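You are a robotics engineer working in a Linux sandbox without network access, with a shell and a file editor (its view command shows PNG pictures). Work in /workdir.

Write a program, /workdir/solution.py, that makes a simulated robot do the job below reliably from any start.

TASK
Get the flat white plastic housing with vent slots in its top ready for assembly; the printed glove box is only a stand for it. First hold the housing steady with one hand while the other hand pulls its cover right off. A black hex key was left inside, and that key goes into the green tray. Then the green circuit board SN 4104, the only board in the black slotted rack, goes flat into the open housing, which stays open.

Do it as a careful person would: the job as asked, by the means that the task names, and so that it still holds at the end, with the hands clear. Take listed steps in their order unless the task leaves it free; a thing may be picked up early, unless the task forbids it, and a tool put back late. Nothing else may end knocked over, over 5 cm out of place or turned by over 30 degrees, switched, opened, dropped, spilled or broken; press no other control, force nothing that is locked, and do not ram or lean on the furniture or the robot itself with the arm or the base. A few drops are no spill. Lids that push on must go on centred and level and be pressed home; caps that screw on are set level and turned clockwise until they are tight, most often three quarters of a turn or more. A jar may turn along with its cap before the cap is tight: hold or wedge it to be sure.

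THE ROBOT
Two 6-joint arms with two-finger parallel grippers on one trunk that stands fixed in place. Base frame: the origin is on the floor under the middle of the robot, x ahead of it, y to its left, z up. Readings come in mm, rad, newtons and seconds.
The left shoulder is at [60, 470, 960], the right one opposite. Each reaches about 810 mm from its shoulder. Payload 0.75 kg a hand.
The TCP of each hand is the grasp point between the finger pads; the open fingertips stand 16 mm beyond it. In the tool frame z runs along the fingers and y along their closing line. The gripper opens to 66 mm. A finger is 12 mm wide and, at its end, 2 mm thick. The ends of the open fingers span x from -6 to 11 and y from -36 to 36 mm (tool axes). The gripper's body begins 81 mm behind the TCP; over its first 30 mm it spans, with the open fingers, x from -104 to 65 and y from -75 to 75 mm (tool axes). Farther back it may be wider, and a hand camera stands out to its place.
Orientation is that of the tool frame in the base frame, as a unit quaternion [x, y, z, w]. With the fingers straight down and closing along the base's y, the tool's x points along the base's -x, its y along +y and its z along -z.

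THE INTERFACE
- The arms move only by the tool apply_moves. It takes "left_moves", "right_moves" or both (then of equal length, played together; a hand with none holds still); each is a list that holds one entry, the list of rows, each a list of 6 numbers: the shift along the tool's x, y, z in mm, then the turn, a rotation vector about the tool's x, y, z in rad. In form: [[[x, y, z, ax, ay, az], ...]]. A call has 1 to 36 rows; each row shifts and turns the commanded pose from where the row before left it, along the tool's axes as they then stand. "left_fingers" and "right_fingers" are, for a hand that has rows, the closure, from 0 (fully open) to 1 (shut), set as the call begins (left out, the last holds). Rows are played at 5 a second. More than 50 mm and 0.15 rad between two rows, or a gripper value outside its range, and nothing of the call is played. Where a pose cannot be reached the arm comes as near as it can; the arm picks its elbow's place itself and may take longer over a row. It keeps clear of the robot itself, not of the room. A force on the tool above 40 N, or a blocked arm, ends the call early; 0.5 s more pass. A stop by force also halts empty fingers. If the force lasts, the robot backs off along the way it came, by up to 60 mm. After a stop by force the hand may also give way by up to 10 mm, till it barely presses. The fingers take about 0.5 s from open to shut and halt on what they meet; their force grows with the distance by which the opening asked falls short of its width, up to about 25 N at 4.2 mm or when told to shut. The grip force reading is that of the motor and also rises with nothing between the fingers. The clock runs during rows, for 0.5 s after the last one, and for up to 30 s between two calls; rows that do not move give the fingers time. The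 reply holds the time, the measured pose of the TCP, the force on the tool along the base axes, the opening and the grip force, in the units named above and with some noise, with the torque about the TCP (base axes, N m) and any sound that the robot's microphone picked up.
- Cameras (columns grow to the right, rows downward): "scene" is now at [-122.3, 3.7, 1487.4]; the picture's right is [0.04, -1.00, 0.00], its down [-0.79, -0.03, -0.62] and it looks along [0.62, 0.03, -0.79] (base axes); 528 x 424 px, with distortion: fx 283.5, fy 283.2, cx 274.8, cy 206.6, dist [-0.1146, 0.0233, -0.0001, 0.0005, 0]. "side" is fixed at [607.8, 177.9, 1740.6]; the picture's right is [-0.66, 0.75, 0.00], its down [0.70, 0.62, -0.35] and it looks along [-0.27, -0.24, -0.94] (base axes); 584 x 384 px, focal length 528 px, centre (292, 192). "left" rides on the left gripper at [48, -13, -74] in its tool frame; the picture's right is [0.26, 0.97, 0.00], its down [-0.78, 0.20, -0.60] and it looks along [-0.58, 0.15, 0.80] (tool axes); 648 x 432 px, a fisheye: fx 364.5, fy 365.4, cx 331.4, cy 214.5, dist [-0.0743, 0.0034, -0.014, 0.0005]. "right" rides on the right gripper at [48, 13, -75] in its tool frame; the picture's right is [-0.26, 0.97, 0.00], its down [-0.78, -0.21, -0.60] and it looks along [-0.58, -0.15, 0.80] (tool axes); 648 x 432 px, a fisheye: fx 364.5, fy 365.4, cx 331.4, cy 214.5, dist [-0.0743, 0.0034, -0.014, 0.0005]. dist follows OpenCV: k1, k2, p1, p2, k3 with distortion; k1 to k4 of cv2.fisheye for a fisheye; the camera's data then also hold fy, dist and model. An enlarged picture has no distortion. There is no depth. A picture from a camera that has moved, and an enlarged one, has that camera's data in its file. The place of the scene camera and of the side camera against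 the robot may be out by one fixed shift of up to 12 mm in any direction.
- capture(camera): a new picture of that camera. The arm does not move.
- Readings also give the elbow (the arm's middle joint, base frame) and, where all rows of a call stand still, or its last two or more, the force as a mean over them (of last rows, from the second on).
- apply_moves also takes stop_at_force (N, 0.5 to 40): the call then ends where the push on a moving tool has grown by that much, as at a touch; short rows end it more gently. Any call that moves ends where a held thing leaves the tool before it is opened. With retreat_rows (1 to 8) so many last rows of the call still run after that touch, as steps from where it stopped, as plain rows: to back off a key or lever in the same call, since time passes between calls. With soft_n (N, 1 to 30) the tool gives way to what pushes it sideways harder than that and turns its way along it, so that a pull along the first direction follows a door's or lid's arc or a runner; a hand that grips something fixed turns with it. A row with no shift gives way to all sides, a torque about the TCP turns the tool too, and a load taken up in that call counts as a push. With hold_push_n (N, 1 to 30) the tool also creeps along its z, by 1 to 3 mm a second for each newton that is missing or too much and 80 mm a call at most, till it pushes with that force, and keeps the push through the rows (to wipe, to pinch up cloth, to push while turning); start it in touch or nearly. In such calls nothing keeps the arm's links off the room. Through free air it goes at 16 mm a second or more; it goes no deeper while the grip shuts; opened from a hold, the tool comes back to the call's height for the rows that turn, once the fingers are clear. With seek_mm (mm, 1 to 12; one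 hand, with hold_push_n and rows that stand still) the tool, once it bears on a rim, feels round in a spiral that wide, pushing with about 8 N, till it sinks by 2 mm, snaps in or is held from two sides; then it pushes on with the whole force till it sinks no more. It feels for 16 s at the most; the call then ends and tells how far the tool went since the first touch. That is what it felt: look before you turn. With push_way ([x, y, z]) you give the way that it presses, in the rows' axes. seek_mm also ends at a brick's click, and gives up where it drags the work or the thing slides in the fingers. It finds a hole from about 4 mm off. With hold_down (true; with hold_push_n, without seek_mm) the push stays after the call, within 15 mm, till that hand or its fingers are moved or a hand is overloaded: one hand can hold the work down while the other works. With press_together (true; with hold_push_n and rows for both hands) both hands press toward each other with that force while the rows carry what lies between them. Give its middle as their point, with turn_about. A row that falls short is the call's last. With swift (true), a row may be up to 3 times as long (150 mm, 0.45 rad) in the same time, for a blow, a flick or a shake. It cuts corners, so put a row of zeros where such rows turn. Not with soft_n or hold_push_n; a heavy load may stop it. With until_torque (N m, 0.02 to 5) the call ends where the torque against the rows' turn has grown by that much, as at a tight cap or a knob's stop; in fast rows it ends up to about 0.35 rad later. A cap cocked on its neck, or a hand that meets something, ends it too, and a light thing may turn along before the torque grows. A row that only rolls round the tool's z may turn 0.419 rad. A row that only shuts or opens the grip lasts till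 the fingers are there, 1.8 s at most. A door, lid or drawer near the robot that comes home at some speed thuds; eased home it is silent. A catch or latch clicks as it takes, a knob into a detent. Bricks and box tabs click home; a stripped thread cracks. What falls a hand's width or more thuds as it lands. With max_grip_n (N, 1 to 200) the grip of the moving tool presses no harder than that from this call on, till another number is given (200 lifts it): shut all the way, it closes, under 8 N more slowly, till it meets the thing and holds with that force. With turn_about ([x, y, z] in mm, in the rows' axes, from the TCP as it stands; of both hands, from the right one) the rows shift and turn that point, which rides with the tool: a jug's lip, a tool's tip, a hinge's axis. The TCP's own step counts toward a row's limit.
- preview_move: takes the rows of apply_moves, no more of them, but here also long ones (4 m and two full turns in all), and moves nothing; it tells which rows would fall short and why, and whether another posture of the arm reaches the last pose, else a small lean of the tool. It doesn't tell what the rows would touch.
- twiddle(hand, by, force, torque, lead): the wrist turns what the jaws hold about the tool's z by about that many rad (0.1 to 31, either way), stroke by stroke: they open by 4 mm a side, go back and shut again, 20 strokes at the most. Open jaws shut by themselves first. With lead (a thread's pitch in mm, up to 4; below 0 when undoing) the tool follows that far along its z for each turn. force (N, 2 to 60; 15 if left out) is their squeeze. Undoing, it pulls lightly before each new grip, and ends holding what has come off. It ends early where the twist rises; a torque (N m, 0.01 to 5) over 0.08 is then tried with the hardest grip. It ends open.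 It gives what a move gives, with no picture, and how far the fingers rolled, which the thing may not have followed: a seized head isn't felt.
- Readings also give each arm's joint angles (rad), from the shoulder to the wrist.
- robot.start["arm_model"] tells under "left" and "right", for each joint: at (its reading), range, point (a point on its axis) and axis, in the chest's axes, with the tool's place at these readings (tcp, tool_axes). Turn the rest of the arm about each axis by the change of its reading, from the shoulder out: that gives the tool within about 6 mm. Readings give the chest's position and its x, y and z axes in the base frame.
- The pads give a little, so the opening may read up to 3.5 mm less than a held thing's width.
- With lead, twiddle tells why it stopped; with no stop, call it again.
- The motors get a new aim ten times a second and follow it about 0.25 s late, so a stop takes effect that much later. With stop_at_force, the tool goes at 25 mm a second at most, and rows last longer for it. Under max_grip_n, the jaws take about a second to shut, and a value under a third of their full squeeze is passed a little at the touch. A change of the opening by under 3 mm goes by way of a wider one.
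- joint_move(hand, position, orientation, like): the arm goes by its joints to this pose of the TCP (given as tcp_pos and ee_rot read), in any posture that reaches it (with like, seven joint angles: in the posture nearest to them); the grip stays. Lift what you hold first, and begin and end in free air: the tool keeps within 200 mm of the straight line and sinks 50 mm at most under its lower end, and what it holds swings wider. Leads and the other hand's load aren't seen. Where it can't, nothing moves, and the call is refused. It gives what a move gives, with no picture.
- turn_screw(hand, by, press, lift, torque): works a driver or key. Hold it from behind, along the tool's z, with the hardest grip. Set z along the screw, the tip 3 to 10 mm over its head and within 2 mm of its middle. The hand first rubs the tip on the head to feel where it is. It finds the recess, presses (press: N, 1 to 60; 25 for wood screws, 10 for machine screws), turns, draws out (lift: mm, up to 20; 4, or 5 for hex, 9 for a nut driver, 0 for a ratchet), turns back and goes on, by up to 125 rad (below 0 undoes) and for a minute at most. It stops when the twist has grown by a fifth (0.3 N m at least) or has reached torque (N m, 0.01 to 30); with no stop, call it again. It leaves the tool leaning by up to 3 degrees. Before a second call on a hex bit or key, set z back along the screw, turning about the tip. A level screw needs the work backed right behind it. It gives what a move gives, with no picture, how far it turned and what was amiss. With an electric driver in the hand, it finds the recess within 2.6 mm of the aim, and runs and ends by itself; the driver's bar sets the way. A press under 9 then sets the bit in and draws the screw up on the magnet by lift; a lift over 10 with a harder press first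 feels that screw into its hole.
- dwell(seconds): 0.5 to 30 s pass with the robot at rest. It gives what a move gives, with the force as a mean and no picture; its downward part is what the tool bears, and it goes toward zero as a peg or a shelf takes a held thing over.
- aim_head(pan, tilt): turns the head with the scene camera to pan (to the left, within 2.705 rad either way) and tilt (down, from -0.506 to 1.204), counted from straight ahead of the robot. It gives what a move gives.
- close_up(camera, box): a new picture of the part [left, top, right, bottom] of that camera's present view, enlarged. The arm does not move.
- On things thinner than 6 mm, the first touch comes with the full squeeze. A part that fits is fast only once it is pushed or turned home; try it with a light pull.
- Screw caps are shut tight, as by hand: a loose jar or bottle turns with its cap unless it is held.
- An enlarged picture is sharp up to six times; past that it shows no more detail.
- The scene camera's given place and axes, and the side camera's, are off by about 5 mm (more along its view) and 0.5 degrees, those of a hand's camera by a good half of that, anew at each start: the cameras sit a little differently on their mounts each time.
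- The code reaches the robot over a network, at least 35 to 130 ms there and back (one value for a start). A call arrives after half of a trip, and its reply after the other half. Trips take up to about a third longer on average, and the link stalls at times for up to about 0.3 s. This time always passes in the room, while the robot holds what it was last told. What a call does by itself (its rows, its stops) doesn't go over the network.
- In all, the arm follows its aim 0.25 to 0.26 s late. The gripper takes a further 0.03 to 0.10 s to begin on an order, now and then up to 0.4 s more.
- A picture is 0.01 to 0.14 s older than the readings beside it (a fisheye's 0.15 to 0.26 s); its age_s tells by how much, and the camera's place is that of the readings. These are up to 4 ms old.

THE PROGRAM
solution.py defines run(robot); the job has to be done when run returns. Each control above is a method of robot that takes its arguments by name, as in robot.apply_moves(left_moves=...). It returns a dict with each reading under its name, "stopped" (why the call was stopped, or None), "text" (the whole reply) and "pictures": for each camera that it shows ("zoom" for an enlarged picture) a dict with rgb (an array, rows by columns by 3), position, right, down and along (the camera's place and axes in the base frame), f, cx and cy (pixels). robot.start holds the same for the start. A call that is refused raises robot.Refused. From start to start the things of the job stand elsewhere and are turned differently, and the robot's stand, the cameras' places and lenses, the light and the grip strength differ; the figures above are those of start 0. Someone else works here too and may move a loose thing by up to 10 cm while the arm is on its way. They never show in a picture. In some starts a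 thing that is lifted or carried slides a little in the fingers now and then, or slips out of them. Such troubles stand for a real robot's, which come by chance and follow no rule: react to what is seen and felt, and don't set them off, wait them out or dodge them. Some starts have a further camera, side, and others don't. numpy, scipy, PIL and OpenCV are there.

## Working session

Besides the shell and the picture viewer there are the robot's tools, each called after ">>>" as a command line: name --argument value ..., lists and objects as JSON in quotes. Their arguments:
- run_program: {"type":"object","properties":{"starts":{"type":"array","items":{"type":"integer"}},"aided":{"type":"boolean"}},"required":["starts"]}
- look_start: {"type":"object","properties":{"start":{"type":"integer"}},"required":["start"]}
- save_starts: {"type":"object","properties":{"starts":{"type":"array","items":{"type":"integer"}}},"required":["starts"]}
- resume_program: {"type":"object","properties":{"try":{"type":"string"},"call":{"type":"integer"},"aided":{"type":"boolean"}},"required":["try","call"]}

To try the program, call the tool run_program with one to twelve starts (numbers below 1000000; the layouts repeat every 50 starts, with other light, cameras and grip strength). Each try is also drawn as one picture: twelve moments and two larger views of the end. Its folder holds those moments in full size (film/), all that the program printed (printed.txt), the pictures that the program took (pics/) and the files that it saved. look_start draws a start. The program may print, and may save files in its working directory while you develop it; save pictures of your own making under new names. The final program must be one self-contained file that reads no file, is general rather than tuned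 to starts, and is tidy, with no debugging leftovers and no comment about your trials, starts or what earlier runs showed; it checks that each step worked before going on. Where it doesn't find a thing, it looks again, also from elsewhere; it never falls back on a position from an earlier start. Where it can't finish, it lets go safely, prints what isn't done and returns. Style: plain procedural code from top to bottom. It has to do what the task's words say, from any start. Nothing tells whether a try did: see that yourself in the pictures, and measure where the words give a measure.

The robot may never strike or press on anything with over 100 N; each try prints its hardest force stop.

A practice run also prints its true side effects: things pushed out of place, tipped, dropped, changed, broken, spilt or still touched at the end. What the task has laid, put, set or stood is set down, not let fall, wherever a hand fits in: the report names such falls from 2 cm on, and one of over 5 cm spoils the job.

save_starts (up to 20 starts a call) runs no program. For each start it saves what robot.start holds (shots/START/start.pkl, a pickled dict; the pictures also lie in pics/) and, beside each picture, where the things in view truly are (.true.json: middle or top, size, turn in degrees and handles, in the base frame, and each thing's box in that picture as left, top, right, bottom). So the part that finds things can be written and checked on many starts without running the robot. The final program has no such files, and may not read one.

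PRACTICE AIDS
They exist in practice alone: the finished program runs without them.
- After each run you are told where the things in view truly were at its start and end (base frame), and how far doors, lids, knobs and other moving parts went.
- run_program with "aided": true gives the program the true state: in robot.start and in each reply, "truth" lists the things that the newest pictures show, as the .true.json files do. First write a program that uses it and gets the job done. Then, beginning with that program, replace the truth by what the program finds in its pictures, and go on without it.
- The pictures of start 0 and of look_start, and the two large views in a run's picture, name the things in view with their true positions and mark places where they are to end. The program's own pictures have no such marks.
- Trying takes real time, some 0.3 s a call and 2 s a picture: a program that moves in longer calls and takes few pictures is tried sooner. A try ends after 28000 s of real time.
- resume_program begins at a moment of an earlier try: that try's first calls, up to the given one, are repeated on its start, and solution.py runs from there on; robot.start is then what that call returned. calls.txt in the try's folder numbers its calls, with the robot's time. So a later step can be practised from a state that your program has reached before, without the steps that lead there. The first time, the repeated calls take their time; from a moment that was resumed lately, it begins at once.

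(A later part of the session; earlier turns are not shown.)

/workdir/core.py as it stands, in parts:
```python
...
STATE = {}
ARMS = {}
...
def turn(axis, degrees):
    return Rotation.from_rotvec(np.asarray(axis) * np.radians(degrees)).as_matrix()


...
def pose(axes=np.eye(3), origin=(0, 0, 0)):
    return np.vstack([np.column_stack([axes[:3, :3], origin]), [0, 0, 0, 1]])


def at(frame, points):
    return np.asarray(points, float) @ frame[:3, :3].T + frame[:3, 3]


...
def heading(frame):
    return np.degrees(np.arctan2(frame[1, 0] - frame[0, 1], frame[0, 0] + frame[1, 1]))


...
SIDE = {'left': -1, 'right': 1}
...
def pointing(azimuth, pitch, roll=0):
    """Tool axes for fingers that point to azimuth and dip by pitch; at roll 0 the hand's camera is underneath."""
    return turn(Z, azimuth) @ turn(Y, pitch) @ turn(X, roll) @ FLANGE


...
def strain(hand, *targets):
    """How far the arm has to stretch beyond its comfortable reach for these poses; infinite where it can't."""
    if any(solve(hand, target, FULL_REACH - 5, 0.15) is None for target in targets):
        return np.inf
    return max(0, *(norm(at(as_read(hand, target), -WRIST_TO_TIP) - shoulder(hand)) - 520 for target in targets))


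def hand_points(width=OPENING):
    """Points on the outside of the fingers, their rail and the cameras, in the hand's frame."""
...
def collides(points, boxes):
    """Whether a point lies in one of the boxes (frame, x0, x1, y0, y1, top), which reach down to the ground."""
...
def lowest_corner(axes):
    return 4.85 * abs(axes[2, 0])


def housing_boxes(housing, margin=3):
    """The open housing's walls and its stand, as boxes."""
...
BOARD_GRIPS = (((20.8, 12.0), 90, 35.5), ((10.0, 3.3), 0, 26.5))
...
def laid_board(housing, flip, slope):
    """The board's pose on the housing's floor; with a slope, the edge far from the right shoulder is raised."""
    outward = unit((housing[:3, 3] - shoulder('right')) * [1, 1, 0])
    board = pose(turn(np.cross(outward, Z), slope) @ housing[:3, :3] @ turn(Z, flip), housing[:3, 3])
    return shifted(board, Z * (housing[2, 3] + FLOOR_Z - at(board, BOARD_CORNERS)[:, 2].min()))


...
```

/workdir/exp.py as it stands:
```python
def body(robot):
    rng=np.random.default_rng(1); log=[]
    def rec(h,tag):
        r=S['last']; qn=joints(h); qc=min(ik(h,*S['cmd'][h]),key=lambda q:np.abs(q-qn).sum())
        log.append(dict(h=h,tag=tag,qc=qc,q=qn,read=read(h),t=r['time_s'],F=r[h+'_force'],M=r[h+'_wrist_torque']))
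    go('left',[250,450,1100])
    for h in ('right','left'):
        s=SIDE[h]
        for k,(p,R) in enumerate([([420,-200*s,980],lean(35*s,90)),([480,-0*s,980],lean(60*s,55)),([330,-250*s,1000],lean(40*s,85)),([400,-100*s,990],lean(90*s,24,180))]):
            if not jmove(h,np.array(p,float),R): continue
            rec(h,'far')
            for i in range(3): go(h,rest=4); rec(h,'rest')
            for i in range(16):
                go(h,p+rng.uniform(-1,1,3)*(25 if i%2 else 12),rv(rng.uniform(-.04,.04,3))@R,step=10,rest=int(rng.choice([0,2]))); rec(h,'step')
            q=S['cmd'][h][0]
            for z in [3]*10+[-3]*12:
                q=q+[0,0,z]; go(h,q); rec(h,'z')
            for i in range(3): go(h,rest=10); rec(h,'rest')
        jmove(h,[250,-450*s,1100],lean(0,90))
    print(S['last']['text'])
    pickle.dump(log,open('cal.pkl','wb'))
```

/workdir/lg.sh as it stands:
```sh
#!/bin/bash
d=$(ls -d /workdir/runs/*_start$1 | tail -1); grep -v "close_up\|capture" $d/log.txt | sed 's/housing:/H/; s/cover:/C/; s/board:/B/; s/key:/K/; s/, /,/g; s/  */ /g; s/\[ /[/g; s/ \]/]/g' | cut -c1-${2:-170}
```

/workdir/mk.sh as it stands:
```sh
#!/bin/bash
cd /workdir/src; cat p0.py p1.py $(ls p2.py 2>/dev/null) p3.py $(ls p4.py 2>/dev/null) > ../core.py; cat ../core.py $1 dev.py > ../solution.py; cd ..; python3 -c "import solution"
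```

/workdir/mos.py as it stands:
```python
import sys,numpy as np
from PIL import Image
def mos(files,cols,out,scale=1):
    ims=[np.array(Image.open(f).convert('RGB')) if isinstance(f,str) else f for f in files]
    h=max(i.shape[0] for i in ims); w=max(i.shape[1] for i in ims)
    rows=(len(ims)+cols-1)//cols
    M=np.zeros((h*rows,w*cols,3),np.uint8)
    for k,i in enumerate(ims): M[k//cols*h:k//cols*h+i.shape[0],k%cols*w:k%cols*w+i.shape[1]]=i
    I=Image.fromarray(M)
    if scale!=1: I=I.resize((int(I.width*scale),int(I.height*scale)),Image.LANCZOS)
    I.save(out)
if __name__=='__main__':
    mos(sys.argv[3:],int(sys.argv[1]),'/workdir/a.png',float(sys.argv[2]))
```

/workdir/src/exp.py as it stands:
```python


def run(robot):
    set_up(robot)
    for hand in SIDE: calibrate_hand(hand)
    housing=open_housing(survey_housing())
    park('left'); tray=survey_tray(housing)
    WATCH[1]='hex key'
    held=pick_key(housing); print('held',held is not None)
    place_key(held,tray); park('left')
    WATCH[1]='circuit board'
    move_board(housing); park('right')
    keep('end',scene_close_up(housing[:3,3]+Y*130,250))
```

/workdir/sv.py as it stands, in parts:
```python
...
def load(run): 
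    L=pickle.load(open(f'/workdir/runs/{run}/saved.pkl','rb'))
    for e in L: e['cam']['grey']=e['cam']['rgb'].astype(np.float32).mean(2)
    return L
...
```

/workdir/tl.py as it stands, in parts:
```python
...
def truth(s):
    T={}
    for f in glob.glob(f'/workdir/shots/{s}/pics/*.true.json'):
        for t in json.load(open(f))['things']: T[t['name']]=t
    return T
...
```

```bash
cd /workdir; cat src/p4.py
```

```text
# ---------------------------------------------------------------- taking the cover off

BRACE_AXES = pointing(-90, 33, 180)
SLIDE = 20


def look_at_cover(hand, axes, guess, known_heading=None):
    """The cover's pose as the hand sees it with these axes. Looks till the correction to the hand is small."""
    cover, radius = None, 110
    for _ in range(5):
        go_to_view(hand, axes, at(guess, [10, 0, 0]), guess[2, 3] + 45)
        seen = find_cover(close_up(hand, guess[:3, 3], radius), guess, radius + 30)
        if seen is None:
            radius = 220
            continue
        cover = level_by(hand, seen, STATE.get('top'), known_heading)
        STATE.update(top=cover[2, 3], floor=cover[2, 3] + 35)
        if radius == 110 and tilt(inv(cover) @ seen) < 1 and norm(cover[:2, 3] - guess[:2, 3]) < 25:
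            break
        guess, radius, known_heading = cover, 110, None
    if cover is None:
        raise RuntimeError(f'the {hand} camera does not find the cover')
    return cover


def brace(housing):
    """Sets both left fingertips against the housing's left wall, under the cover. Returns their place."""
    target = housing @ pose(BRACE_AXES, [0, HALF_WIDTH + 3, STAND_Z + 7.5])
    move('left', shifted(target, [0, 18, 22]), width=56)
    move('left', shifted(target, [0, 8, 1]), 10, 2.5)
    move('left', target, 5, [3, 1.5, 1.5])
    return target[:3, 3]


def withdraw_brace():
    shift_hand('left', [0, 38, 4], 10)
    shift_hand('left', [0, 10, 70])


def push_axes(housing):
    options = [housing @ pose(wall_axes(pitch, lean), [0, -HALF_WIDTH - 10, 0])
               for lean in (0, 8, 16, 24, 32) for pitch in (80, 70, 60, 50, 45)]
    for reach in (535, 555, 580):
        option = first_reachable('right', options, reach, [25 * Y])
        if option is not None:
            return option[:3, :3]
    raise RuntimeError('the housing is out of reach')


def push_cover(housing, axes, braced, height, width=12):
    """Pushes the cover's right edge with a fingertip, height above the rim. Tells whether the fingertip got on."""
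    side = axes[:, 1] * np.sign(axes[1, 1])
    touch = pose(axes, at(housing, [0, -HALF_WIDTH, RIM_Z + height + lowest_corner(axes)]) - side * (width / 2 + 2.5))
    move('right', shifted(touch, [0, -16, 25]), width=width)
    move('right', shifted(touch, [0, -12, 0]), 8, [4, 3, 1.5])
    move('right', shifted(touch, [0, -3, 0]), 4, [3, 2, 0.9])
    outward = unit((touch[:3, 3] - shoulder('right')) * [1, 1, 0])
    yielding = unit(Y - 0.7 * outward * outward[1])
    for _ in range(16):
        advance = tip('right') - touch[:3, 3]
        if advance[1] > 9 or lag('right')[1] > 22:
            break
        nudge('right', 2.5 * yielding - X * np.clip(0.6 * advance[0], -1.5, 1.5))
        given = (tip('left') - braced) * [1, 1, 0]
        if norm(given) > 1.2:
            nudge('left', np.clip(-0.7 * given, -2, 2))
    got_on = (tip('right') - touch[:3, 3])[1] > 9
    move('left', pose(aimed_pose('left'), braced), 5)
    if got_on:
        move('right', shifted(touch, [0, SLIDE, 0]), 3)
    shift_hand('right', [0, -4, 0])
    shift_hand('right', [0, -3, 50])
    return got_on


def wall_grip(housing, depth):
    options = [housing @ pose(wall_axes(pitch, lean), [-25, WALL / 2 - HALF_WIDTH, RIM_Z - depth])
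               for lean, pitch in ((0, 80), (0, 70), (0, 60), (3, 60), (4, 52), (5, 45), (5, 40))]
    for reach in (550, 570, 590):
        grip = first_reachable('right', options, reach, [25 * Z])
        if grip is not None:
            return shifted(grip, Z * lowest_corner(grip))
    raise RuntimeError("the housing's wall is out of reach")


def loosen_cover(housing):
    """Unlatches the cover against the left hand and slides it aside. Returns the housing as the right hand sees it."""
    height, known_heading = 2.5, heading(housing)
    for _ in range(5):
        seen_left = look_at_cover('left', housing[:3, :3] @ BRACE_AXES, housing, known_heading)
        braced = brace(seen_left)
        axes = push_axes(seen_left)
        housing = look_at_cover('right', axes, seen_left, known_heading)
        known_heading = None
        got_on = push_cover(housing, axes, braced, height)
        cover = look_at_cover('right', wall_grip(housing, 13), shifted(housing, Y * SLIDE * got_on))
        bare = find_right_wall(close_up('right', housing[:3, 3], 110), housing)
        if bare is not None and (inv(bare) @ cover)[1, 3] > 10:
            return bare, cover
        height += -2 if got_on else 2
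        withdraw_brace()
        park('right')
    raise RuntimeError('the cover does not come loose')


def hold_housing(housing):
    grip = wall_grip(housing, 13)
    move('right', shifted(grip, Z * 40), width=12)
    move('right', shifted(grip, Z * 23), 8, [4, 1.2, 3])
    move('right', grip, 5)
    return 0.3 < set_fingers('right', 0) < WALL + 3


def cover_rest(spot, azimuth, roll, depth, slope, pitch, width, back=0):
    """The left hand's pose under the near edge of the cover, whose far edge is on the bench and which slopes so."""
    axes, way, length = pointing(azimuth, pitch, roll), turn(Z, azimuth) @ X, 2 * HALF_WIDTH - depth
    edge_place = spot + way * (HALF_WIDTH - back) + turn(Z, azimuth) @ turn(Y, slope) @ [-length, 0, 0] + 2 * Z
    return pose(axes, edge_place + axes[:, 1] * np.sign(axes[2, 1]) * width / 2)


def choose_cover_spot(tray, roll, half=380, scale=0.5):
    """A bare place on the bench, and the way the hand has to point, for laying the cover down."""
    plane = pose(origin=tray[:3, 3] - Z * TRAY_HEIGHT)
    room = bench_room(scene_close_up(plane[:3, 3] + 100 * Y, half), plane, half, scale)
    cells = np.argwhere(room[::5, ::5] > 98) * 5
    spots = plan_points(plane, half, scale, cells)
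    costs = norm(spots - plane[:3, 3], axis=1) - 4 * np.minimum(room[tuple(cells.T)], 125)
    for least_room in (50, 0):
        for index in np.argsort(costs):
            for azimuth in (-90, -75, -60, -45, -30, -15, 0):
                behind = cells[index] - 170 * scale * turn(Z, azimuth)[:2, 0]
                rests = [shifted(cover_rest(spots[index], azimuth, roll, 15, 32, 32, 3), Z * 70),
                         cover_rest(spots[index], azimuth, roll, 15, 0, 50, 60, 35)]
                if map_coordinates(room, behind[:, None], order=0)[0] >= least_room and strain('left', *rests) < 50:
                    return spots[index], azimuth
    raise RuntimeError('there is no room on the bench for the cover')


def pinch_cover(cover, depth, roll):
    """Grips the cover's overhang with the left hand. Returns the hand's pose, or None if it got no hold."""
    pinch = cover @ pose(pointing(-90, 8, roll), [0, HALF_WIDTH - depth, -3])
    travel('left', shifted(pinch, [0, depth + 30, 50]), width=30)
    move('left', shifted(pinch, [0, depth + 12, 0]), 12, 3)
    move('left', pinch, 6, 3)
    if 2.5 < set_fingers('left', 0) < 9:
        return pinch
    set_fingers('left', 30)
    withdraw_brace()
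    return None


def lay_cover(spot, azimuth, roll, depth):
    """Sets the far edge on the bench, then lowers the near edge on the lower finger and draws that out."""
    corners = np.array([[x, 0, z] for x in (-HALF_DEPTH, HALF_DEPTH) for z in (0, 2 * HALF_WIDTH - depth)])
    touch = cover_rest(spot, azimuth, roll, depth, 32, 32, 3)
    travel('left', pose(pointing(azimuth, 12, roll), touch[:3, 3] + Z * 75), load=corners, step=15)
    move('left', shifted(touch, Z * 25), 12, 3)
    move('left', touch, 5)
    for width in (14, 30, 60):
        set_fingers('left', width, 2)
    press_to('left', cover_rest(spot, azimuth, roll, depth, 12, 42, 60), 6)
    press_to('left', cover_rest(spot, azimuth, roll, depth, 1, 50, 60, 6), 5)
    press_to('left', cover_rest(spot, azimuth, roll, depth, 0.5, 50, 60, 35), 4)
    shift_hand('left', Z * 120, 25)


def release_housing(housing):
    """Draws the housing a little toward the arm that would otherwise have to stretch, and lets it go."""
    right, left = (norm((housing[:3, 3] - shoulder(hand))[:2]) for hand in ('right', 'left'))
    shift = (np.clip(right - 630, 0, 36) * unit([-0.45, -0.9, 0]) if right > left
             else np.clip(left - 640, 0, 36) * unit([-0.45, 0.9, 0]))
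    if norm(shift) > 5:
        press_to('right', shifted(hand_pose('right'), shift), 4)
    set_fingers('right', 14)
    shift_hand('right', Z * 50, 10)
    park('right')
    return shifted(housing, shift)


def open_housing(housing, roll=90):
    """Takes the cover off the held housing and lays it on the bench. Returns the housing's pose."""
    housing, cover = loosen_cover(housing)
    depth = min((inv(housing) @ cover)[1, 3] - 4, 20)
    if not hold_housing(housing):
        raise RuntimeError("the right hand gets no hold of the housing's wall")
    withdraw_brace()
    park('left')
    spot, azimuth = choose_cover_spot(survey_tray(housing), roll)
    for _ in range(3):
        cover = look_at_cover('left', BRACE_AXES, cover)
        pinch = pinch_cover(cover, depth, roll)
        if pinch is not None:
            break
    else:
        raise RuntimeError('the left hand gets no hold of the cover')
    for pull, step in (([0, 25, 8], 5), ([0, 60, 45], 8), ([0, 150, 55], 15)):
        move('left', shifted(pinch, pull), step)
    lay_cover(spot, azimuth, roll, depth)
    return release_housing(housing)


# ---------------------------------------------------------------- the hex key

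def look_at_housing(hand, axes, guess):
    """The open housing's pose as the hand sees it with these axes, and the picture."""
    housing, slack = None, 20
    for _ in range(4):
        go_to_view(hand, axes, at(guess, [0, 0, -15]), guess[2, 3] + 40)
        camera = close_up(hand, guess[:3, 3], 90 + slack)
        seen = find_rim(camera, guess, slack)
        if seen is None:
            slack = 110
            continue
        housing = level_by(hand, seen, STATE['top'])
        if slack == 20 and tilt(seen) < 1.5:
            break
        guess, slack = housing, 20
    if housing is None:
        raise RuntimeError(f'the {hand} camera does not find the open housing')
    return housing, placed(hand, camera)


def key_grip(key, boxes, width):
    """The easiest pose for the left hand astride the key that keeps clear of the boxes, or None."""
    best, least = None, np.inf
    for pitch in (70, 60, 80, 90, 100, 110, 120, 52, 130, 45):
        for skew in (0, 10, -10, 20, -20, 30, -30):
            for back in (0, 180):
                axes = pointing(heading(key) + skew + back, pitch, 180)
                grip = pose(axes, key[:3, 3] + Z * (lowest_corner(axes) - 2.5))
                cost = 2 * abs(skew) + 0.5 * abs(pitch - 75)
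                if cost < least and not collides(at(grip, hand_points(width)), boxes):
                    cost += strain('left', grip, shifted(grip, Z * 70))
                    best, least = (grip, cost) if cost < least else (best, least)
    return best


def pick_key(housing, width=20):
    """Lifts the key out of the housing. Returns its pose in the hand, or None."""
    axes = first_reachable('left', [shifted(pose(pointing(-90, pitch, 180), housing[:3, 3]), [0, 50, 60])
                                    for pitch in (70, 60, 50, 40)], 570)
    for _ in range(3):
        housing, camera = look_at_housing('left', axes, housing)
        key = find_key(camera, shifted(housing, Z * FLOOR_Z), (HALF_DEPTH - 10, HALF_WIDTH - 10))
        if key is None:
            return None
        grip = key_grip(key, housing_boxes(housing), width)
        if grip is None:
            raise RuntimeError('the key lies where the hand cannot grip it')
        if norm(rotvec(grip @ inv(axes))) < 0.3:
            break
        axes = grip
    travel('left', shifted(grip, Z * 50), width)
    move('left', shifted(grip, Z * 16), 8, 2)
    lower_onto('left', grip, 7)
    set_fingers('left', 0)
    held = inv(grip) @ pose(turn(Z, heading(grip) if False else heading(key)), key[:3, 3])
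    shift_hand('left', Z * 12, 5)
    shift_hand('left', Z * 50, 10)
    return held if 1.5 < opening('left') < 9 else None


KEY_CORNERS = np.array([[x, y, -2.5] for x in (-37, 59) for y in (-33, 33)])


def place_key(held, tray):
    """Sets the held key down in the middle of the tray."""
    def lay(angle, rise):
        key = pose(turn(Z, angle), tray[:3, 3] + Z * (TRAY_FLOOR - TRAY_HEIGHT + 2.5 + rise))
        return key @ pose(origin=[-11, 0, 0]) @ inv(held)

    start = read_joints('left')
    costs = {angle: strain('left', lay(angle, 0), lay(angle, 130)) for angle in range(0, 360, 10)}
    costs = {angle: cost + 20 * np.abs(solve('left', lay(angle, 0)) - start).max()
             for angle, cost in costs.items() if cost < np.inf}
    angle = min(costs, key=costs.get)
    load = at(held, KEY_CORNERS)
    go_to_view('left', lay(angle, 0), tray[:3, 3], STATE['top'] - 5, None, load)
    seen = find_tray(close_up('left', tray[:3, 3], 200), pose(origin=tray[:3, 3]), 200)
    tray = tray if seen is None else seen
    move('left', lay(angle, 45), 15)
    move('left', lay(angle, 14), 8, 4)
    lower_onto('left', lay(angle, 0), 10)
    set_fingers('left', 18)
    shift_hand('left', Z * 60, 10)
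    return tray


# ---------------------------------------------------------------- the circuit board

BOARD_GRIPS = (((20.8, 12.0), 90, 35.5), ((10.0, 3.3), 0, 26.5))
BOARD_CORNERS = np.array([[x, y, -BOARD_THICKNESS] for x in (-BOARD_DEPTH, BOARD_DEPTH) for y in (-BOARD_WIDTH, BOARD_WIDTH)])


def in_rack(points, board, camera):
    """Whether a point beside the board and below the rack's top shows black, so that it may be in the rack."""
    x, y, _ = at(inv(board), points).T
    low = (points[:, 2] < STATE['top'] + BENCH_Z + RACK_HEIGHT + 6) & ((abs(x) > BOARD_DEPTH) | (abs(y) > BOARD_WIDTH))
    return low.any() and map_coordinates(camera['grey'], project(camera, points[low]).T[::-1], order=0).min() < 90


def laid_board(housing, flip, slope):
    """The board's pose on the housing's floor; with a slope, the edge far from the right shoulder is raised."""
    outward = unit((housing[:3, 3] - shoulder('right')) * [1, 1, 0])
    board = pose(turn(np.cross(outward, Z), slope) @ housing[:3, :3] @ turn(Z, flip), housing[:3, 3])
    return shifted(board, Z * (housing[2, 3] + FLOOR_Z - at(board, BOARD_CORNERS)[:, 2].min()))


def plan_board(board, camera, housing):
    """The easiest way to hold the board for both its taking and its laying: hand on board, span, flip and slope."""
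    best, least = None, np.inf
    for middle, azimuth, span in BOARD_GRIPS:
        points = hand_points(span + 14)
        for back in (0, 180):
            for pitch in (65, 75, 55, 85, 95, 105, 115, 48, 125, 42):
                axes = pointing(azimuth + back, pitch, 180)
                hold = pose(axes, [*middle, 1.5 + lowest_corner(axes)])
                taking = strain('right', board @ hold, shifted(board @ hold, Z * 110))
                if taking == np.inf or in_rack(at(board @ hold, points), board, camera):
                    continue
                for flip in (0, 180):
                    for slope in (0, 4, 8, 12, 15):
                        laying = laid_board(housing, flip, slope) @ hold
                        cost = 0.5 * taking + 8 * slope + 0.5 * abs(pitch - 70)
                        cost += strain('right', laying, shifted(laying, Z * 50)) if cost < least else np.inf
                        if cost < least and not collides(at(laying, points), housing_boxes(housing)):
                            cost += 15 * np.abs(solve('right', laying) - solve('right', board @ hold)).max()
                            best, least = ((hold, span, flip, slope), cost) if cost < least else (best, least)
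    if best is None:
        raise RuntimeError('the board lies where the hand cannot grip it')
    return best


def look_at_board(hold, guess):
    board, headings = None, range(-8, 9, 4)
    for _ in range(4):
        floor = max(guess[2, 3] + 45, STATE['top'] + BENCH_Z + RACK_HEIGHT + 20)
        go_to_view('right', guess @ hold, guess[:3, 3], floor)
        half = 120 if len(headings) < 10 else 200
        seen = find_board(close_up('right', guess[:3, 3], half), guess, half, (-25, 0, 25), headings)
        if seen is None:
            headings = range(0, 360, 8)
            continue
        board = level_by('right', seen) if tilt(seen) < 5 else seen
        if norm(rotvec(board @ inv(guess))) < 0.15 and norm(board[:3, 3] - guess[:3, 3]) < 25:
            break
        guess, headings = board, range(-8, 9, 4)
    return board


def board_in_hand(held):
    """The held board's pose in the right hand as its camera shows it, or None if the board is gone."""
    expected = hand_pose('right') @ held
    seen = find_board(close_up('right', expected[:3, 3], 85), expected, 105, (0,), range(-8, 9, 4))
    return None if seen is None else inv(hand_pose('right')) @ seen


def pick_board(board, hold, span):
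    grip = board @ hold
    travel('right', shifted(grip, Z * 45), span + 14)
    move('right', shifted(grip, Z * 20), 8, 2)
    move('right', grip, 5, [3, 3, 1.5])
    set_fingers('right', 0)
    shift_hand('right', Z * 12, 4)
    shift_hand('right', Z * (STATE['top'] + 25 - tip('right')[2]), 10)
    return abs(opening('right') - span) < 5


def place_board(held, laid, span):
    target = laid @ inv(held)
    travel('right', shifted(target, Z * 50), load=at(held, BOARD_CORNERS), step=15)
    seen = board_in_hand(held)
    target = target if seen is None else laid @ inv(seen)
    move('right', shifted(target, Z * 34), 8, 1.2)
    move('right', shifted(target, Z * 14), 4)
    lower_onto('right', target, 7)
    set_fingers('right', span + 12)
    shift_hand('right', Z * 50, 8)


def move_board(housing):
    board, camera = survey_board(housing)
    board = levelled(board) if tilt(board) < 5 else board
    hold, span, flip, slope = plan_board(board, camera, housing)
    print('plan', hold[:3, 2], span, flip, slope)
    housing, _ = look_at_housing('right', laid_board(housing, flip, slope) @ hold, housing)
    corrections = {name: ARMS['right'][name] for name in ('twist', 'offset')}
    board = look_at_board(hold, board)
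    pick_board(board, hold, span)
    held = board_in_hand(inv(hold))
    print('held', held if held is None else (hold @ held)[:3, 3])
    ARMS['right'].update(corrections)
    place_board(inv(hold) if held is None else held, laid_board(housing, flip, slope), span)
    return housing
```

```bash
cd /workdir; cat an17.py tl.py sv.py
```

```text
from core import *
from tl import truth
import core,time
STATE.update(top=900.)
for h in SIDE: ARMS[h]=dict(twist=np.eye(3),offset=np.zeros(3),mount=pose(origin=[44.5,13*SIDE[h],-90]))
for s in range(50):
    T=truth(s); H=pose(origin=[*T['board housing']['centre'][:2],900]); R=pose(origin=T['board rack']['centre']); b=T['circuit board']
    B=pose(turn(Z,b['yaw']+90),[*b['centre'][:2],b['foot_top_z'][0]+1.6])
    core.in_rack=lambda p,board,c: collides(p,[(R,-78,78,57,76,36),(R,-78,78,-76,-57,36)]) and B[2,3]<850
    right, left = (norm((H[:3, 3] - shoulder(hand))[:2]) for hand in ('right', 'left'))
    shift = (np.clip(right - 630, 0, 36) * unit([-0.45, -0.9, 0]) if right > left else np.clip(left - 640, 0, 36) * unit([-0.45, 0.9, 0]))
    H=shifted(H,shift); t=time.time()
    try:
        hold,span,flip,slope=plan_board(B,None,H); L=laid_board(H,flip,slope)@hold
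        z=hold[:3,2]; o=f"{'A' if span>30 else 'C'} p{np.degrees(np.arcsin(-z[2])):.0f} f{flip} s{slope} {strain('right',B@hold):.0f}/{strain('right',L):.0f} j{np.abs(solve('right',L)-solve('right',B@hold)).max():.1f}"
    except RuntimeError as e: o='NONE'
    ks=[]
    for yaw in (90,60,0,135):
        g=key_grip(H@pose(turn(Z,yaw),[17,-10,-27.5]),housing_boxes(H),20)
        ks.append('--' if g is None else f"{np.degrees(np.arcsin(-g[2,2])):.0f}/{strain('left',g):.0f}")
    if s%3==0 or B[2,3]<850 or norm(shift)>20: print(s,H[:2,3].round(),int(B[2,3]),o,'key',*ks)
    elif 'NONE' in o or '--' in ks: print(s,o,ks)
import json,pickle,glob,numpy as np
def truth(s):
    T={}
    for f in glob.glob(f'/workdir/shots/{s}/pics/*.true.json'):
        for t in json.load(open(f))['things']: T[t['name']]=t
    return T
def start(s): return pickle.load(open(f'/workdir/shots/{s}/start.pkl','rb'))
import sys,pickle
from core import *
from mos import mos
def load(run): 
    L=pickle.load(open(f'/workdir/runs/{run}/saved.pkl','rb'))
    for e in L: e['cam']['grey']=e['cam']['rgb'].astype(np.float32).mean(2)
    return L
def draw(c,T=None,E=None,col=(255,0,0),im=None):
    im=np.ascontiguousarray(c['rgb'].copy()) if im is None else im
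    if T is not None:
        for u in project(c,at(T,E[:,:3])): 
            if abs(u).max()<5000: cv2.circle(im,(int(round(u[0])),int(round(u[1]))),1,col,-1)
    return im
if __name__=='__main__':
    L=load(sys.argv[1]); print([(i,e['tag']) for i,e in enumerate(L)])
    L=[L[int(i)] for i in sys.argv[4:]] or L
    mos([draw(e['cam'],e.get('seen',e.get('guess')),e.get('E',COVER_EDGES)) for e in L],int(sys.argv[2]),'a.png',float(sys.argv[3]))
```

```bash
cd /workdir; ./mk.sh exp.py && echo ok
```

```text
ok
```

>>> run_program --starts '[3]' --aided true

```text
start 3: the program ran to its end; ended at 182 s after 104 calls; force stops 0; side effects: none; picture: runs/024_start3/film.png
truly, at the start (base frame, mm): board housing middle [440.0, 8.0, 880.0], turned -90.0 degrees; green pass tray top [439.0, 261.0, 804.0], turned -46.0 degrees; circuit board middle [458.0, -262.0, 868.0], turned -90.0 degrees; near housing well top [440.0, 8.0, 870.0], turned -90.0 degrees; housing cover middle [440.0, 8.0, 897.0], turned -90.0 degrees; box of nitrile gloves middle [440.0, 8.0, 833.0], turned -90.0 degrees; board rack middle [440.0, -262.0, 830.0], turned -90.0 degrees; pass tray middle [439.0, 261.0, 812.0], turned -46.0 degrees; parts tray middle [632.0, 38.0, 811.0], turned -90.0 degrees; firmware button middle [635.0, -295.0, 833.0], slid to -0.0 (shut 0.0, open 4.0); radio module middle [632.0, 133.0, 819.0], turned -2.0 degrees
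truly, at the end (base frame, mm): board housing middle [444.0, 4.0, 880.0], turned -90.0 degrees; hex key middle [444.0, 5.0, 872.0], turned -90.0 degrees; green pass tray top [439.0, 261.0, 804.0], turned -46.0 degrees; circuit board middle [458.0, -262.0, 868.0], turned -90.0 degrees; near housing well top [444.0, 4.0, 870.0], turned -90.0 degrees; box of nitrile gloves middle [440.0, 4.0, 833.0], turned -90.0 degrees; parts tray middle [632.0, 38.0, 811.0], turned -90.0 degrees; radio module middle [632.0, 133.0, 819.0], turned -2.0 degrees; pass tray middle [439.0, 261.0, 812.0], turned -46.0 degrees; board rack middle [440.0, -262.0, 830.0], turned -90.0 degrees; firmware button middle [635.0, -295.0, 833.0], slid to -0.0 (shut 0.0, open 4.0); belt direction switch middle [628.0, 400.0, 886.0], turned to -25.0 degrees (shut -25.0, open 25.0)
truly, parts that move: firmware button slides from 0 (shut) to 4 (open) mm: -0 at the start, -0 to -0 on the way, -0 at the end; belt direction switch turns from -25 (shut) to 25 (open) degrees: -25 at the start, -25 to -25 on the way, -25 at the end; shuttle switch turns from -25 (shut) to 25 (open) degrees: -25 at the start, -25 to -25 on the way, -25 at the end; belt stop button slides from 0 (shut) to 4 (open) mm: -0 at the start, -0 to -0 on the way, -0 at the end; reset button slides from 0 (shut) to 4 (open) mm: -0 at the start, -0 to -0 on the way, -0 at the end; belt start button slides from 0 (shut) to 4 (open) mm: -0 at the start, -0 to -0 on the way, -0 at the end; main switch turns from 0 (shut) to 90 (open) degrees: 90 at the start, 90 to 90 on the way, 90 at the end; belt speed dial turns from 0 (shut) to 180 (open) degrees: 90 at the start, 90 to 90 on the way, 90 at the end
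    raise LinAlgError('%d-dimensional array given. Array must be '
            'at least two-dimensional' % a.ndim)
numpy.linalg.LinAlgError: 0-dimensional array given. Array must be at least two-dimensional
```

```bash
cd /workdir; ./lg.sh 3 150 | tail -50
```

```text
#83 142s r n26 [229.2 -559.1 1117.8] lag[0.8 -0.9 2.2] d416 F12 op14.0/0 H[444,4,880]/-90/0 C[452,483,803]/-90/0 
#84 143s l n1 [447.2 566.5 958.5] lag[1.1 1.5 0.9] d478 F9 op60.0/0 H[444,4,880]/-90/0 C[452,483,803]/-90/0 
#86 154s l n44 [226.5 559.8 1118.7] lag[3.5 0.2 1.3] d421 F9 op60.0/0 H[444,4,880]/-90/0 C[452,483,803]/-90/0 
 9 find_tray [458.7 254. 814.2] h43.9 t0.0
#91 165s l n41 [445.9 26.7 958.3] lag[-0.5 1.2 -4.9] d568 F5 op66.1/0 H[444,4,880]/-90/0 K[444,6,872]/-90/0 
 10 find_rim [444.5 4.8 900.7] h0.4 t0.2
 11 find_key [429.7 -3.3 874.2] h90.4 t0.0
#93 167s l n4 [451.5 59.9 978.4] lag[0.9 -2.9 -7.3] d510 F23 op66.1/0 H[444,4,880]/-90/0 K[444,6,872]/-90/0 
 12 find_rim [443.6 4.5 902.] h0.2 t0.2
 13 find_key [429.3 -5.6 874.2] h91.2 t0.0
#95 169s l n4 [428.9 -5. 943.6] lag[0.4 -0.6 -1.9] d504 F7 op20.3/0 H[444,4,880]/-90/0 K[444,6,872]/-90/0 
#96 170s l n1 [428.5 -4.8 926.3] lag[0.9 -0.8 -1.2] d500 F6 op20.3/0 H[444,4,880]/-90/0 K[444,6,872]/-90/0 
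#97 172s l n5 [427.8 -4.7 891.5] lag[1.6 -0.8 -0.4] d493 F6 op20.3/0 H[444,4,880]/-90/0 K[444,6,872]/-90/0 
#98 174s lP n4 [427.9 -5.3 877.1] lag[1.4 -0.3 -0.4] d491 F6 op20.2/0 H[444,4,880]/-90/0 K[444,6,872]/-90/0 
#99 175s lP n1 [428.1 -5.7 876.8] lag[1.3 0.2 -2.1] d491 F7 op20.2/0 H[444,4,880]/-90/0 K[444,5,872]/-90/0 
#100 176s lP n1 [428.1 -5.9 876.7] lag[1.3 0.4 -4.1] d490 F9 op20.2/0 H[444,4,880]/-90/0 K[444,5,872]/-90/0 
#101 177s lP n1 [428.7 -6.3 879.6] lag[0.7 0.8 -4.4] d491 F10 op20.2/0 H[444,4,880]/-90/0 K[444,5,872]/-90/0 
#102 178s l n0 [428.7 -7.1 884.] lag[0.7 1.6 -8.8] d491 F8 op0.0/24 H[444,4,880]/-90/0 K[444,5,872]/-90/0 
#103 180s l n3 [428.1 -6.7 901.] lag[0.5 -0.4 -5.] d492 F9 op0.0/24 H[444,4,880]/-90/0 K[444,5,872]/-90/0 
#104 182s l n6 [426.5 -5.5 952.3] lag[1.7 -1.2 -1.3] d500 F9 op0.0/24 H[444,4,880]/-90/0 K[444,5,872]/-90/0 
held False
Traceback (most recent call last):
ValueError: not enough values to unpack (expected 2,got 0)

During handling of the above exception,another exception occurred:

Traceback (most recent call last):
 File "solution.py",line 1279,in run
 try: _run(Spy(robot))
 ~~~~^^^^^^^^^^^^
 File "solution.py",line 1232,in run
 place_key(held,tray); park('left')
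 ~~~~~~~~~^^^^^^^^^^^
 File "solution.py",line 1101,in place_key
 costs = {angle: strain('left',lay(angle,0),lay(angle,130)) for angle in range(0,360,10)}
 ~~~^^^^^^^^^^
 File "solution.py",line 1098,in lay
 return key @ pose(origin=[-11,0,0]) @ inv(held)
 ~~~^^^^^^
numpy.linalg.LinAlgError: 0-dimensional array given. Array must be at least two-dimensional
real time 182.84792852401733
```

```bash
cd /workdir; python3 - <<'E'
import pickle,numpy as np
np.set_printoptions(precision=2,suppress=True,linewidth=200)
J=pickle.load(open('runs/024_start3/jl.pkl','rb'))
for e in J[-14:]:
    print(e['hand'][0],e['n'],int(e['p']),'q',np.degrees(e['q']),'o-q',np.degrees(e['o']-e['q']),'aim-q',np.degrees(e['aim']-e['q']),e['way'])
E
./lg.sh 3 130 | head -75 | cut -c1-120; sed -n 95,112p runs/024_start3/calls.txt | cut -c1-200
```

```text
l 1 0 q [-31.66  21.34  87.11  33.63  94.39 144.14] o-q [ 0.16 -2.33 -0.85 -0.11  0.22  0.68] aim-q [-0.01  0.14 -0.53 -0.19  0.17  0.56] [0 0 0 1 1 1]
l 44 0 q [-27.79 -29.51 103.38  -0.06 106.24 -27.12] o-q [ 1.17 -0.57 -0.52 -0.69  0.41  0.69] aim-q [ 1.02  0.93 -0.88 -0.57  0.36  0.79] [1 0 1 0 1 0]
l 41 0 q [ 43.42  37.91  52.24  15.02  76.19 132.06] o-q [ 0.13 -0.02 -0.11  0.   -0.14  0.3 ] aim-q [-0.02  0.34  0.21 -0.08  0.11  0.18] [1 1 0 1 0 1]
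l 4 0 q [ 35.15  25.27  76.51  35.63  58.87 113.01] o-q [-0.01 -1.92 -0.32  0.21 -0.15 -0.37] aim-q [ 0.14  1.22 -0.68  0.13  0.1  -0.27] [0 0 1 1 0 0]
l 4 0 q [ 41.17  30.13  78.61  45.12  47.51 108.88] o-q [ 0.15  0.18  0.3   0.3  -0.38 -0.26] aim-q [-0.    0.28 -0.06  0.22 -0.13 -0.16] [1 1 1 1 0 0]
l 1 0 q [ 41.13  31.29  80.18  47.17  45.72 105.96] o-q [ 0.19  0.27  0.08 -0.03 -0.33  0.15] aim-q [ 0.04  0.28 -0.28 -0.11 -0.08  0.25] [1 1 1 1 0 0]
l 5 0 q [ 41.17  34.06  82.5   51.06  42.45 100.55] o-q [ 0.14  0.32 -0.03 -0.04 -0.32  0.17] aim-q [-0.01  0.26 -0.39 -0.12 -0.07  0.27] [1 1 1 1 0 0]
l 4 1 q [41.18 35.46 83.15 53.09 41.16 97.97] o-q [ 0.13  0.26  0.02 -0.28 -0.28  0.36] aim-q [-0.01  0.19 -0.34 -0.36 -0.03  0.46] [1 1 1 1 0 0]
l 1 1 q [41.2  35.52 83.16 53.3  41.05 97.68] o-q [ 0.11  0.39  0.1  -0.25 -0.33  0.32] aim-q [-0.03  0.32 -0.26 -0.33 -0.08  0.42] [1 1 1 1 0 0]
l 1 1 q [41.22 35.5  83.28 53.53 40.86 97.52] o-q [ 0.08  0.6   0.06 -0.22 -0.31  0.15] aim-q [-0.05  0.53 -0.3  -0.3  -0.06  0.25] [1 1 1 1 0 0]
l 1 1 q [41.33 35.2  83.14 52.89 40.74 98.44] o-q [-0.02 -2.36 -0.58 -0.1   0.32 -0.13] aim-q [-0.16  0.58 -0.26  0.02  0.27 -0.25] [1 0 0 0 1 1]
l 0 0 q [41.36 34.84 82.99 52.79 40.92 98.34] o-q [-0.06 -1.99 -0.44 -0.01  0.14 -0.02] aim-q [-0.2   0.95 -0.12  0.11  0.09 -0.14] [1 0 0 0 1 1]
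l 3 0 q [ 41.35  33.06  82.78  51.51  41.86 100.06] o-q [-0.05 -2.24 -0.73 -0.35  0.16  0.42] aim-q [ 0.01  0.7  -0.41 -0.23  0.11  0.3 ] [1 0 0 0 1 1]
l 6 0 q [ 41.38  28.7   79.94  46.19  46.34 107.5 ] o-q [-0.07 -2.09 -1.24 -0.58  0.54  0.75] aim-q [-0.03  0.61 -0.92 -0.46  0.49  0.63] [1 0 0 0 1 1]
#1 6s l n23 [228.4 561.2 1117.6] lag[1.6 -1.2 2.4] d422 F10 op66.1/0 H[440,8,880]/-90/0 C[440,8,897]/-90/0 
#2 6s l n1 [228.1 560.8 1118.] lag[2. -0.8 2.] d422 F8 op66.1/0 H[440,8,880]/-90/0 C[440,8,897]/-90/0 
#4 8s l n1 [228.8 560.3 1118.7] lag[0.9 -0.5 1.5] d422 F5 op66.1/0 H[440,8,880]/-90/0 C[440,8,897]/-90/0 
#5 13s r n21 [231.5 -560.1 1117.1] lag[-1.5 0.1 2.9] d422 F13 op66.0/0 H[440,8,880]/-90/0 C[440,8,897]/-90/0 
#6 14s r n1 [229.8 -560.3 1117.8] lag[0.2 0.3 2.2] d422 F7 op66.0/0 H[440,8,880]/-90/0 C[440,8,897]/-90/0 
#8 16s r n1 [229.9 -560.3 1118.] lag[0.1 0.3 2.] d422 F10 op66.0/0 H[440,8,880]/-90/0 C[440,8,897]/-90/0 
 0 find_cover [442.3 -1.8 910.8] h-0.3 t0.6
#12 24s l n30 [460.2 75.4 998.5] lag[0.9 -0.6 -2.] d478 F17 op66.1/0 H[440,8,880]/-90/0 C[440,8,897]/-90/0 
#13 25s l n1 [459.5 74.7 975.2] lag[1.1 -0.3 -1.5] d472 F6 op66.1/0 H[440,8,880]/-90/0 C[440,8,897]/-90/0 
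 1 find_cover [438.8 7.8 901.6] h0.3 t0.9
#15 27s l n4 [439.9 99.5 897.7] lag[-0.4 0.6 -0.4] d428 F5 op55.9/0 H[440,8,880]/-90/0 C[440,8,897]/-90/0 
#16 29s l n3 [437.1 89.5 875.9] lag[2.4 0.6 0.3] d429 F14 op55.9/0 H[440,8,880]/-90/0 C[440,8,897]/-90/0 
#17 30s l n2 [437.7 82.5 874.6] lag[1.8 -0.4 0.7] d432 F15 op55.9/0 H[440,8,880]/-90/0 C[440,8,897]/-90/0 
#18 36s r n24 [418. 3.9 972.2] lag[0.4 -1.7 -5.2] d569 F24 op66.0/0 H[440,8,880]/-90/0 C[440,8,897]/-90/0 
 2 find_cover [443.1 8.6 903.7] h1.4 t3.2
#20 37s r n1 [424.5 7.4 949.] lag[0.1 0.4 -1.3] d570 F14 op66.0/0 H[440,8,880]/-90/0 C[440,8,897]/-90/0 
 3 find_cover [440.6 11. 901.9] h-0.1 t0.1
#22 39s r n4 [440.4 -85.5 930.5] lag[0. 0.5 -4.8] d493 F22 op12.3/0 H[440,7,880]/-90/0 C[440,7,897]/-90/0 
#23 40s r n4 [441.3 -80.9 902.1] lag[-0.9 -0.1 -1.4] d490 F6 op12.3/0 H[440,7,880]/-90/0 C[440,7,897]/-90/0 
#24 42s r n3 [440.5 -70.9 900.9] lag[-0.1 -1.2 -0.2] d497 F18 op12.3/0 H[440,7,880]/-90/0 C[440,7,897]/-90/0 
#25 43s rP n1 [440.6 -69.5 900.6] lag[-1.3 0.8 0.3] d499 F21 op12.0/0 H[440,7,880]/-90/0 C[440,7,897]/-90/0 
#26 44s rP n1 [440.6 -69.2 900.6] lag[-2.6 2.7 0.3] d500 F13 op11.9/0 H[441,8,880]/-90/0 C[441,8,897]/-90/0 
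#27 45s rP n1 [440.4 -68.6 900.5] lag[-3.7 4.3 0.5] d500 F22 op11.6/0 H[441,8,880]/-90/0 C[441,8,897]/-90/0 
#28 46s rP n1 [440.4 -68.5 900.5] lag[-4.8 6.3 0.5] d501 F23 op11.5/0 H[441,8,880]/-90/0 C[441,8,897]/-90/0 
#29 47s rP n1 [440.6 -68.1 900.5] lag[-6.1 8.2 0.5] d502 F24 op11.5/0 H[441,8,880]/-90/0 C[441,8,897]/-90/0 
#30 48s rP n1 [440.7 -67.7 900.5] lag[-7.5 9.9 0.5] d503 F24 op11.1/0 H[441,9,880]/-90/0 C[441,9,897]/-90/0 
#31 49s rP n1 [441.1 -67.2 900.7] lag[-9.2 11.6 0.4] d505 F27 op11.0/0 H[441,9,880]/-90/0 C[441,9,897]/-90/0 
#32 50s lP n1 [439.3 82.2 872.7] lag[0.4 0.3 0.8] d433 F4 op56.0/0 H[441,8,880]/-90/0 C[438,19,897]/-94/0 heard: pop 
#33 51s l n1 [439.4 82.1 877.] lag[0. -0.1 -1.8] d433 F10 op56.0/0 H[441,8,880]/-90/0 C[438,19,897]/-94/0 
#34 53s r n4 [442.7 -52.5 901.4] lag[-2.3 3.4 -0.8] d514 F23 op11.8/0 H[441,8,880]/-90/0 C[444,24,898]/-90/1 
#35 54s r n1 [441.8 -55.9 903.9] lag[0.9 -0.6 -2.5] d511 F23 op12.3/0 H[441,8,880]/-90/0 C[444,23,898]/-90/1 
#36 55s r n4 [441.5 -57.8 954.6] lag[0.4 -1. -0.6] d523 F9 op12.3/0 H[441,8,880]/-90/0 C[444,22,898]/-90/1 
#37 58s r n7 [423. -62.1 973.7] lag[0.3 -0.3 0.8] d567 F26 op66.1/0 H[441,7,880]/-90/0 C[444,22,899]/-90/1 
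 4 find_cover [445. 22.6 900.3] h-0.2 t1.0
#39 59s r n1 [427.2 -73.5 975.1] lag[0.4 1.4 -0.7] d558 F28 op66.1/0 H[441,7,880]/-90/0 C[444,22,899]/-90/2 
 5 find_cover [444.9 20.8 901.4] h-0.2 t0.2
 6 find_right_wall [440.6 6.1 901.7] h0.2 t0.0
#42 61s r n3 [416.6 -63.8 924.] lag[-0.8 0.3 -0.5] d540 F7 op11.6/0 H[441,7,880]/-90/0 C[444,21,899]/-90/2 
#43 62s r n3 [415.2 -62.9 906.8] lag[0.4 -0.4 -0.2] d536 F6 op11.6/0 H[441,7,880]/-90/0 C[444,21,899]/-90/2 
#44 64s r n5 [416.5 -63.2 887.2] lag[-0.7 -0.4 -3.6] d530 F13 op11.0/0 H[441,7,879]/-90/0 C[444,21,899]/-90/2 
#45 66s r n0 [417.3 -62.9 886.8] lag[-1.5 -0.6 -3.3] d529 F11 op2.7/33 H[442,5,879]/-90/0 C[444,20,900]/-90/3 
#46 68s l n4 [440.8 118.6 889.1] lag[0.6 0.5 -1.6] d418 F19 op55.8/0 H[442,5,879]/-90/0 C[443,29,896]/-91/0 
#47 69s l n5 [440.6 128.7 960.2] lag[0.2 -0.1 -1.] d427 F10 op55.8/0 H[442,5,879]/-90/0 C[444,29,896]/-91/0 
#48 70s l n1 [439.2 129.4 974.5] lag[1.4 -0.7 -0.8] d430 F10 op55.8/0 H[442,5,879]/-90/0 C[444,29,896]/-91/0 
#49 77s l n27 [227.8 561.2 1118.5] lag[2.2 -1.2 1.5] d423 F11 op55.8/0 H[443,5,879]/-90/0 C[444,29,896]/-91/0 
 7 find_tray [459. 254. 814.2] h44.0 t0.0
#56 87s l n29 [461.8 97.7 972.5] lag[1.4 -0.6 0.6] d464 F15 op66.0/0 H[443,5,879]/-90/0 C[444,29,896]/-91/0 
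#57 88s l n1 [462.2 97.8 965.4] lag[0.8 -0.9 -0.8] d460 F6 op66.0/0 H[443,5,879]/-90/0 C[444,29,897]/-91/0 
 8 find_cover [443.2 28.2 901.1] h-0.8 t0.1
#59 89s l n1 [462. 97.9 973.] lag[0.3 -0.1 -0.2] d461 F9 op66.0/0 H[443,5,879]/-90/0 C[444,29,897]/-91/0 
#60 93s l n17 [443.1 129.8 996.1] lag[0.9 0. 1.4] d406 F7 op29.8/0 H[443,5,879]/-90/0 C[444,29,896]/-91/0 
#61 94s l n2 [443.1 130.1 948.4] lag[0.8 -0.3 0.3] d401 F4 op29.8/0 H[443,5,879]/-90/0 C[444,28,896]/-91/0 
#62 96s l n5 [442.5 111. 899.3] lag[1.4 0.8 -0.5] d409 F14 op29.8/0 H[443,5,879]/-90/0 C[444,28,896]/-91/0 
#63 98s l n4 [441.1 89.5 899.1] lag[2.9 -0.2 -0.4] d415 F13 op29.8/0 H[443,5,879]/-90/0 C[445,28,896]/-91/0 
#64 100s l n0 [442.4 87.7 900.6] lag[1.6 1.6 -1.8] d416 F11 op6.1/32 H[444,5,879]/-90/0 C[445,27,898]/-91/1 
#65 102s l n6 [443. 112.8 910.8] lag[0.9 1.5 -4.1] d406 F14 op5.3/33 H[444,5,879]/-90/0 C[446,52,903]/-91/5 
#66 104s l n7 [442.6 150.3 941.1] lag[1.3 -1. 2.6] d395 F18 op4.9/34 H[444,5,880]/-90/0 C[445,90,930]/-91/8 
#67 106s l n6 [442. 238.5 951.4] lag[1.9 0.8 2.4] d381 F17 op4.9/33 H[444,4,880]/-90/0 C[445,178,941]/-91/8 
#68 108s l n4 [440.8 239.2 996.9] lag[1.2 -0.7 0.2] d384 F10 op4.9/33 H[444,4,880]/-90/0 C[444,179,986]/-90/9 
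#69 112s l n20 [449. 533.8 986.9] lag[1.1 1.3 3.] d477 F16 op4.9/33 H[444,4,880]/-90/0 C[453,471,973]/-90/12 
#70 114s l n3 [448.5 533.6 949.] lag[1.5 1.5 1.2] d472 F5 op4.9/34 H[444,4,880]/-90/0 C[453,471,934]/-90/12 
#71 116s l n8 [448.4 534.2 898.7] lag[1.6 0.8 1.5] d460 F19 op4.9/34 H[444,4,880]/-90/1 C[452,480,864]/-90/32 
#72 118s l n5 [448.7 533.5 875.3] lag[1.4 1.7 -0.] d457 F6 op4.9/33 H[444,4,880]/-90/1 C[452,479,840]/-90/32 
#73 120s l n0 [448.8 533.6 875.1] lag[1.3 1.5 0.1] d457 F6 op14.0/0 H[444,4,880]/-90/1 C[452,480,839]/-90/30 
#74 121s l n0 [448.7 533.7 875.1] lag[1.4 1.4 0.1] d457 F1 op30.0/0 H[444,4,880]/-90/0 C[452,482,835]/-90/27 
#75 123s l n0 [448.8 533.8 875.1] lag[1.3 1.3 0.1] d458 F7 op60.0/0 H[444,4,880]/-90/0 C[452,485,828]/-90/21 
#76 125s lP n8 [449.6 531.5 852.6] lag[0.5 1.5 1.] d447 F18 op60.0/0 H[444,4,880]/-90/0 C[453,483,818]/-91/12 
#77 127s lP n7 [449.3 537.3 825.2] lag[0.8 1.7 0.1] d439 F18 op60.0/0 H[444,4,880]/-90/0 C[452,483,803]/-90/0 
#78 130s lP n8 [448.6 566.3 824.2] lag[1.4 1.7 -0.] d453 F15 op60.0/0 H[444,4,880]/-90/0 C[452,483,803]/-90/0 
#79 132s l n5 [447.3 566.6 943.2] lag[1.2 -0.1 0.9] d474 F9 op60.0/0 H[444,4,880]/-90/0 C[452,483,803]/-90/0 
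#80 133s r n0 [416.9 -64.1 881.8] lag[-1.1 0.5 1.8] d529 F13 op14.0/0 H[444,4,880]/-90/0 C[452,483,803]/-90/0 
#81 135s r n6 [416.6 -64.2 932.3] lag[0.3 0.1 -0.5] d544 F9 op14.0/0 H[444,4,880]/-90/0 C[452,483,803]/-90/0 
#82 136s r n1 [417.1 -63.8 937.5] lag[-0.5 -0.4 0.2] d546 F8 op14.0/0 H[444,4,880]/-90/0 C[452,483,803]/-90/0 
#83 142s r n26 [229.2 -559.1 1117.8] lag[0.8 -0.9 2.2] d416 F12 op14.0/0 H[444,4,880]/-90/0 C[452,483,803]/-90/0 
#84 143s l n1 [447.2 566.5 958.5] lag[1.1 1.5 0.9] d478 F9 op60.0/0 H[444,4,880]/-90/0 C[452,483,803]/-90/0 
95 169.2 s apply_moves
96 170.2 s apply_moves
97 172.0 s apply_moves
98 173.7 s apply_moves
99 174.7 s apply_moves
100 175.7 s apply_moves
101 176.7 s apply_moves
102 178.5 s apply_moves
103 179.9 s apply_moves
104 181.9 s apply_moves
```

```bash
cd /workdir; cat > an18.py <<'E'
from core import *
from tl import truth
import core,time,sys
STATE.update(top=900.)
for h in SIDE: ARMS[h]=dict(twist=np.eye(3),offset=np.zeros(3),mount=pose(origin=[44.5,13*SIDE[h],-90]))
for s in map(int,sys.argv[1:]):
    T=truth(s); H=pose(origin=[*T['board housing']['centre'][:2],900]); b=T['circuit board']
    B=pose(turn(Z,b['yaw']+90),[*b['centre'][:2],b['foot_top_z'][0]+1.6]); print(s,H[:2,3],B[:3,3],heading(B))
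    for middle, azimuth, span in BOARD_GRIPS:
      for back in (0,180):
       for roll in (180,0):
        for flip in (0,180):
          row=[]
          for pitch in (42,48,55,65,75,85):
            axes = pointing(azimuth + back, pitch, roll); hold = pose(axes, [*middle, 1.5 + lowest_corner(axes)])
            L=laid_board(H,flip,0)@hold
            row.append(f"{strain('right',B@hold):3.0f}/{strain('right',L):3.0f}{'C' if collides(at(L,hand_points(span+14)),housing_boxes(H)) else ' '}")
          if any('inf' not in r for r in row): print(azimuth+back,'roll',roll,'flip',flip,*row)
E
python3 an18.py 3 12
```

```text
3 [440.   8.] [ 458.  -262.   861.6] 0.0
90 roll 180 flip 0   0/  1C   0/ 13C   0/ 28C   0/ 54C   0/infC   0/infC
90 roll 0 flip 0   0/  4C   0/ 17C   0/ 33C   0/ 59C   0/infC   0/infC
270 roll 180 flip 180  50/  0C  41/  0C  30/  0C  13/  8C   0/ 36C   0/ 65C
270 roll 0 flip 180  47/  0C  38/  0C  27/  0C  10/ 13C   0/ 42C   0/ 71C
0 roll 180 flip 0   0/ 15    0/ 24    0/ 36    0/ 55    0/inf    0/inf 
0 roll 0 flip 0   0/ 18    0/ 27    0/ 39    0/ 59    0/inf    0/inf 
180 roll 180 flip 180 inf/  1C inf/ 10   61/ 21   34/ 40    5/ 60    0/inf 
180 roll 0 flip 180 inf/  4  inf/ 13   56/ 24   29/ 43    0/ 64    0/inf 
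12 [521. 100.] [ 539.  -170.   861.6] 0.0
```

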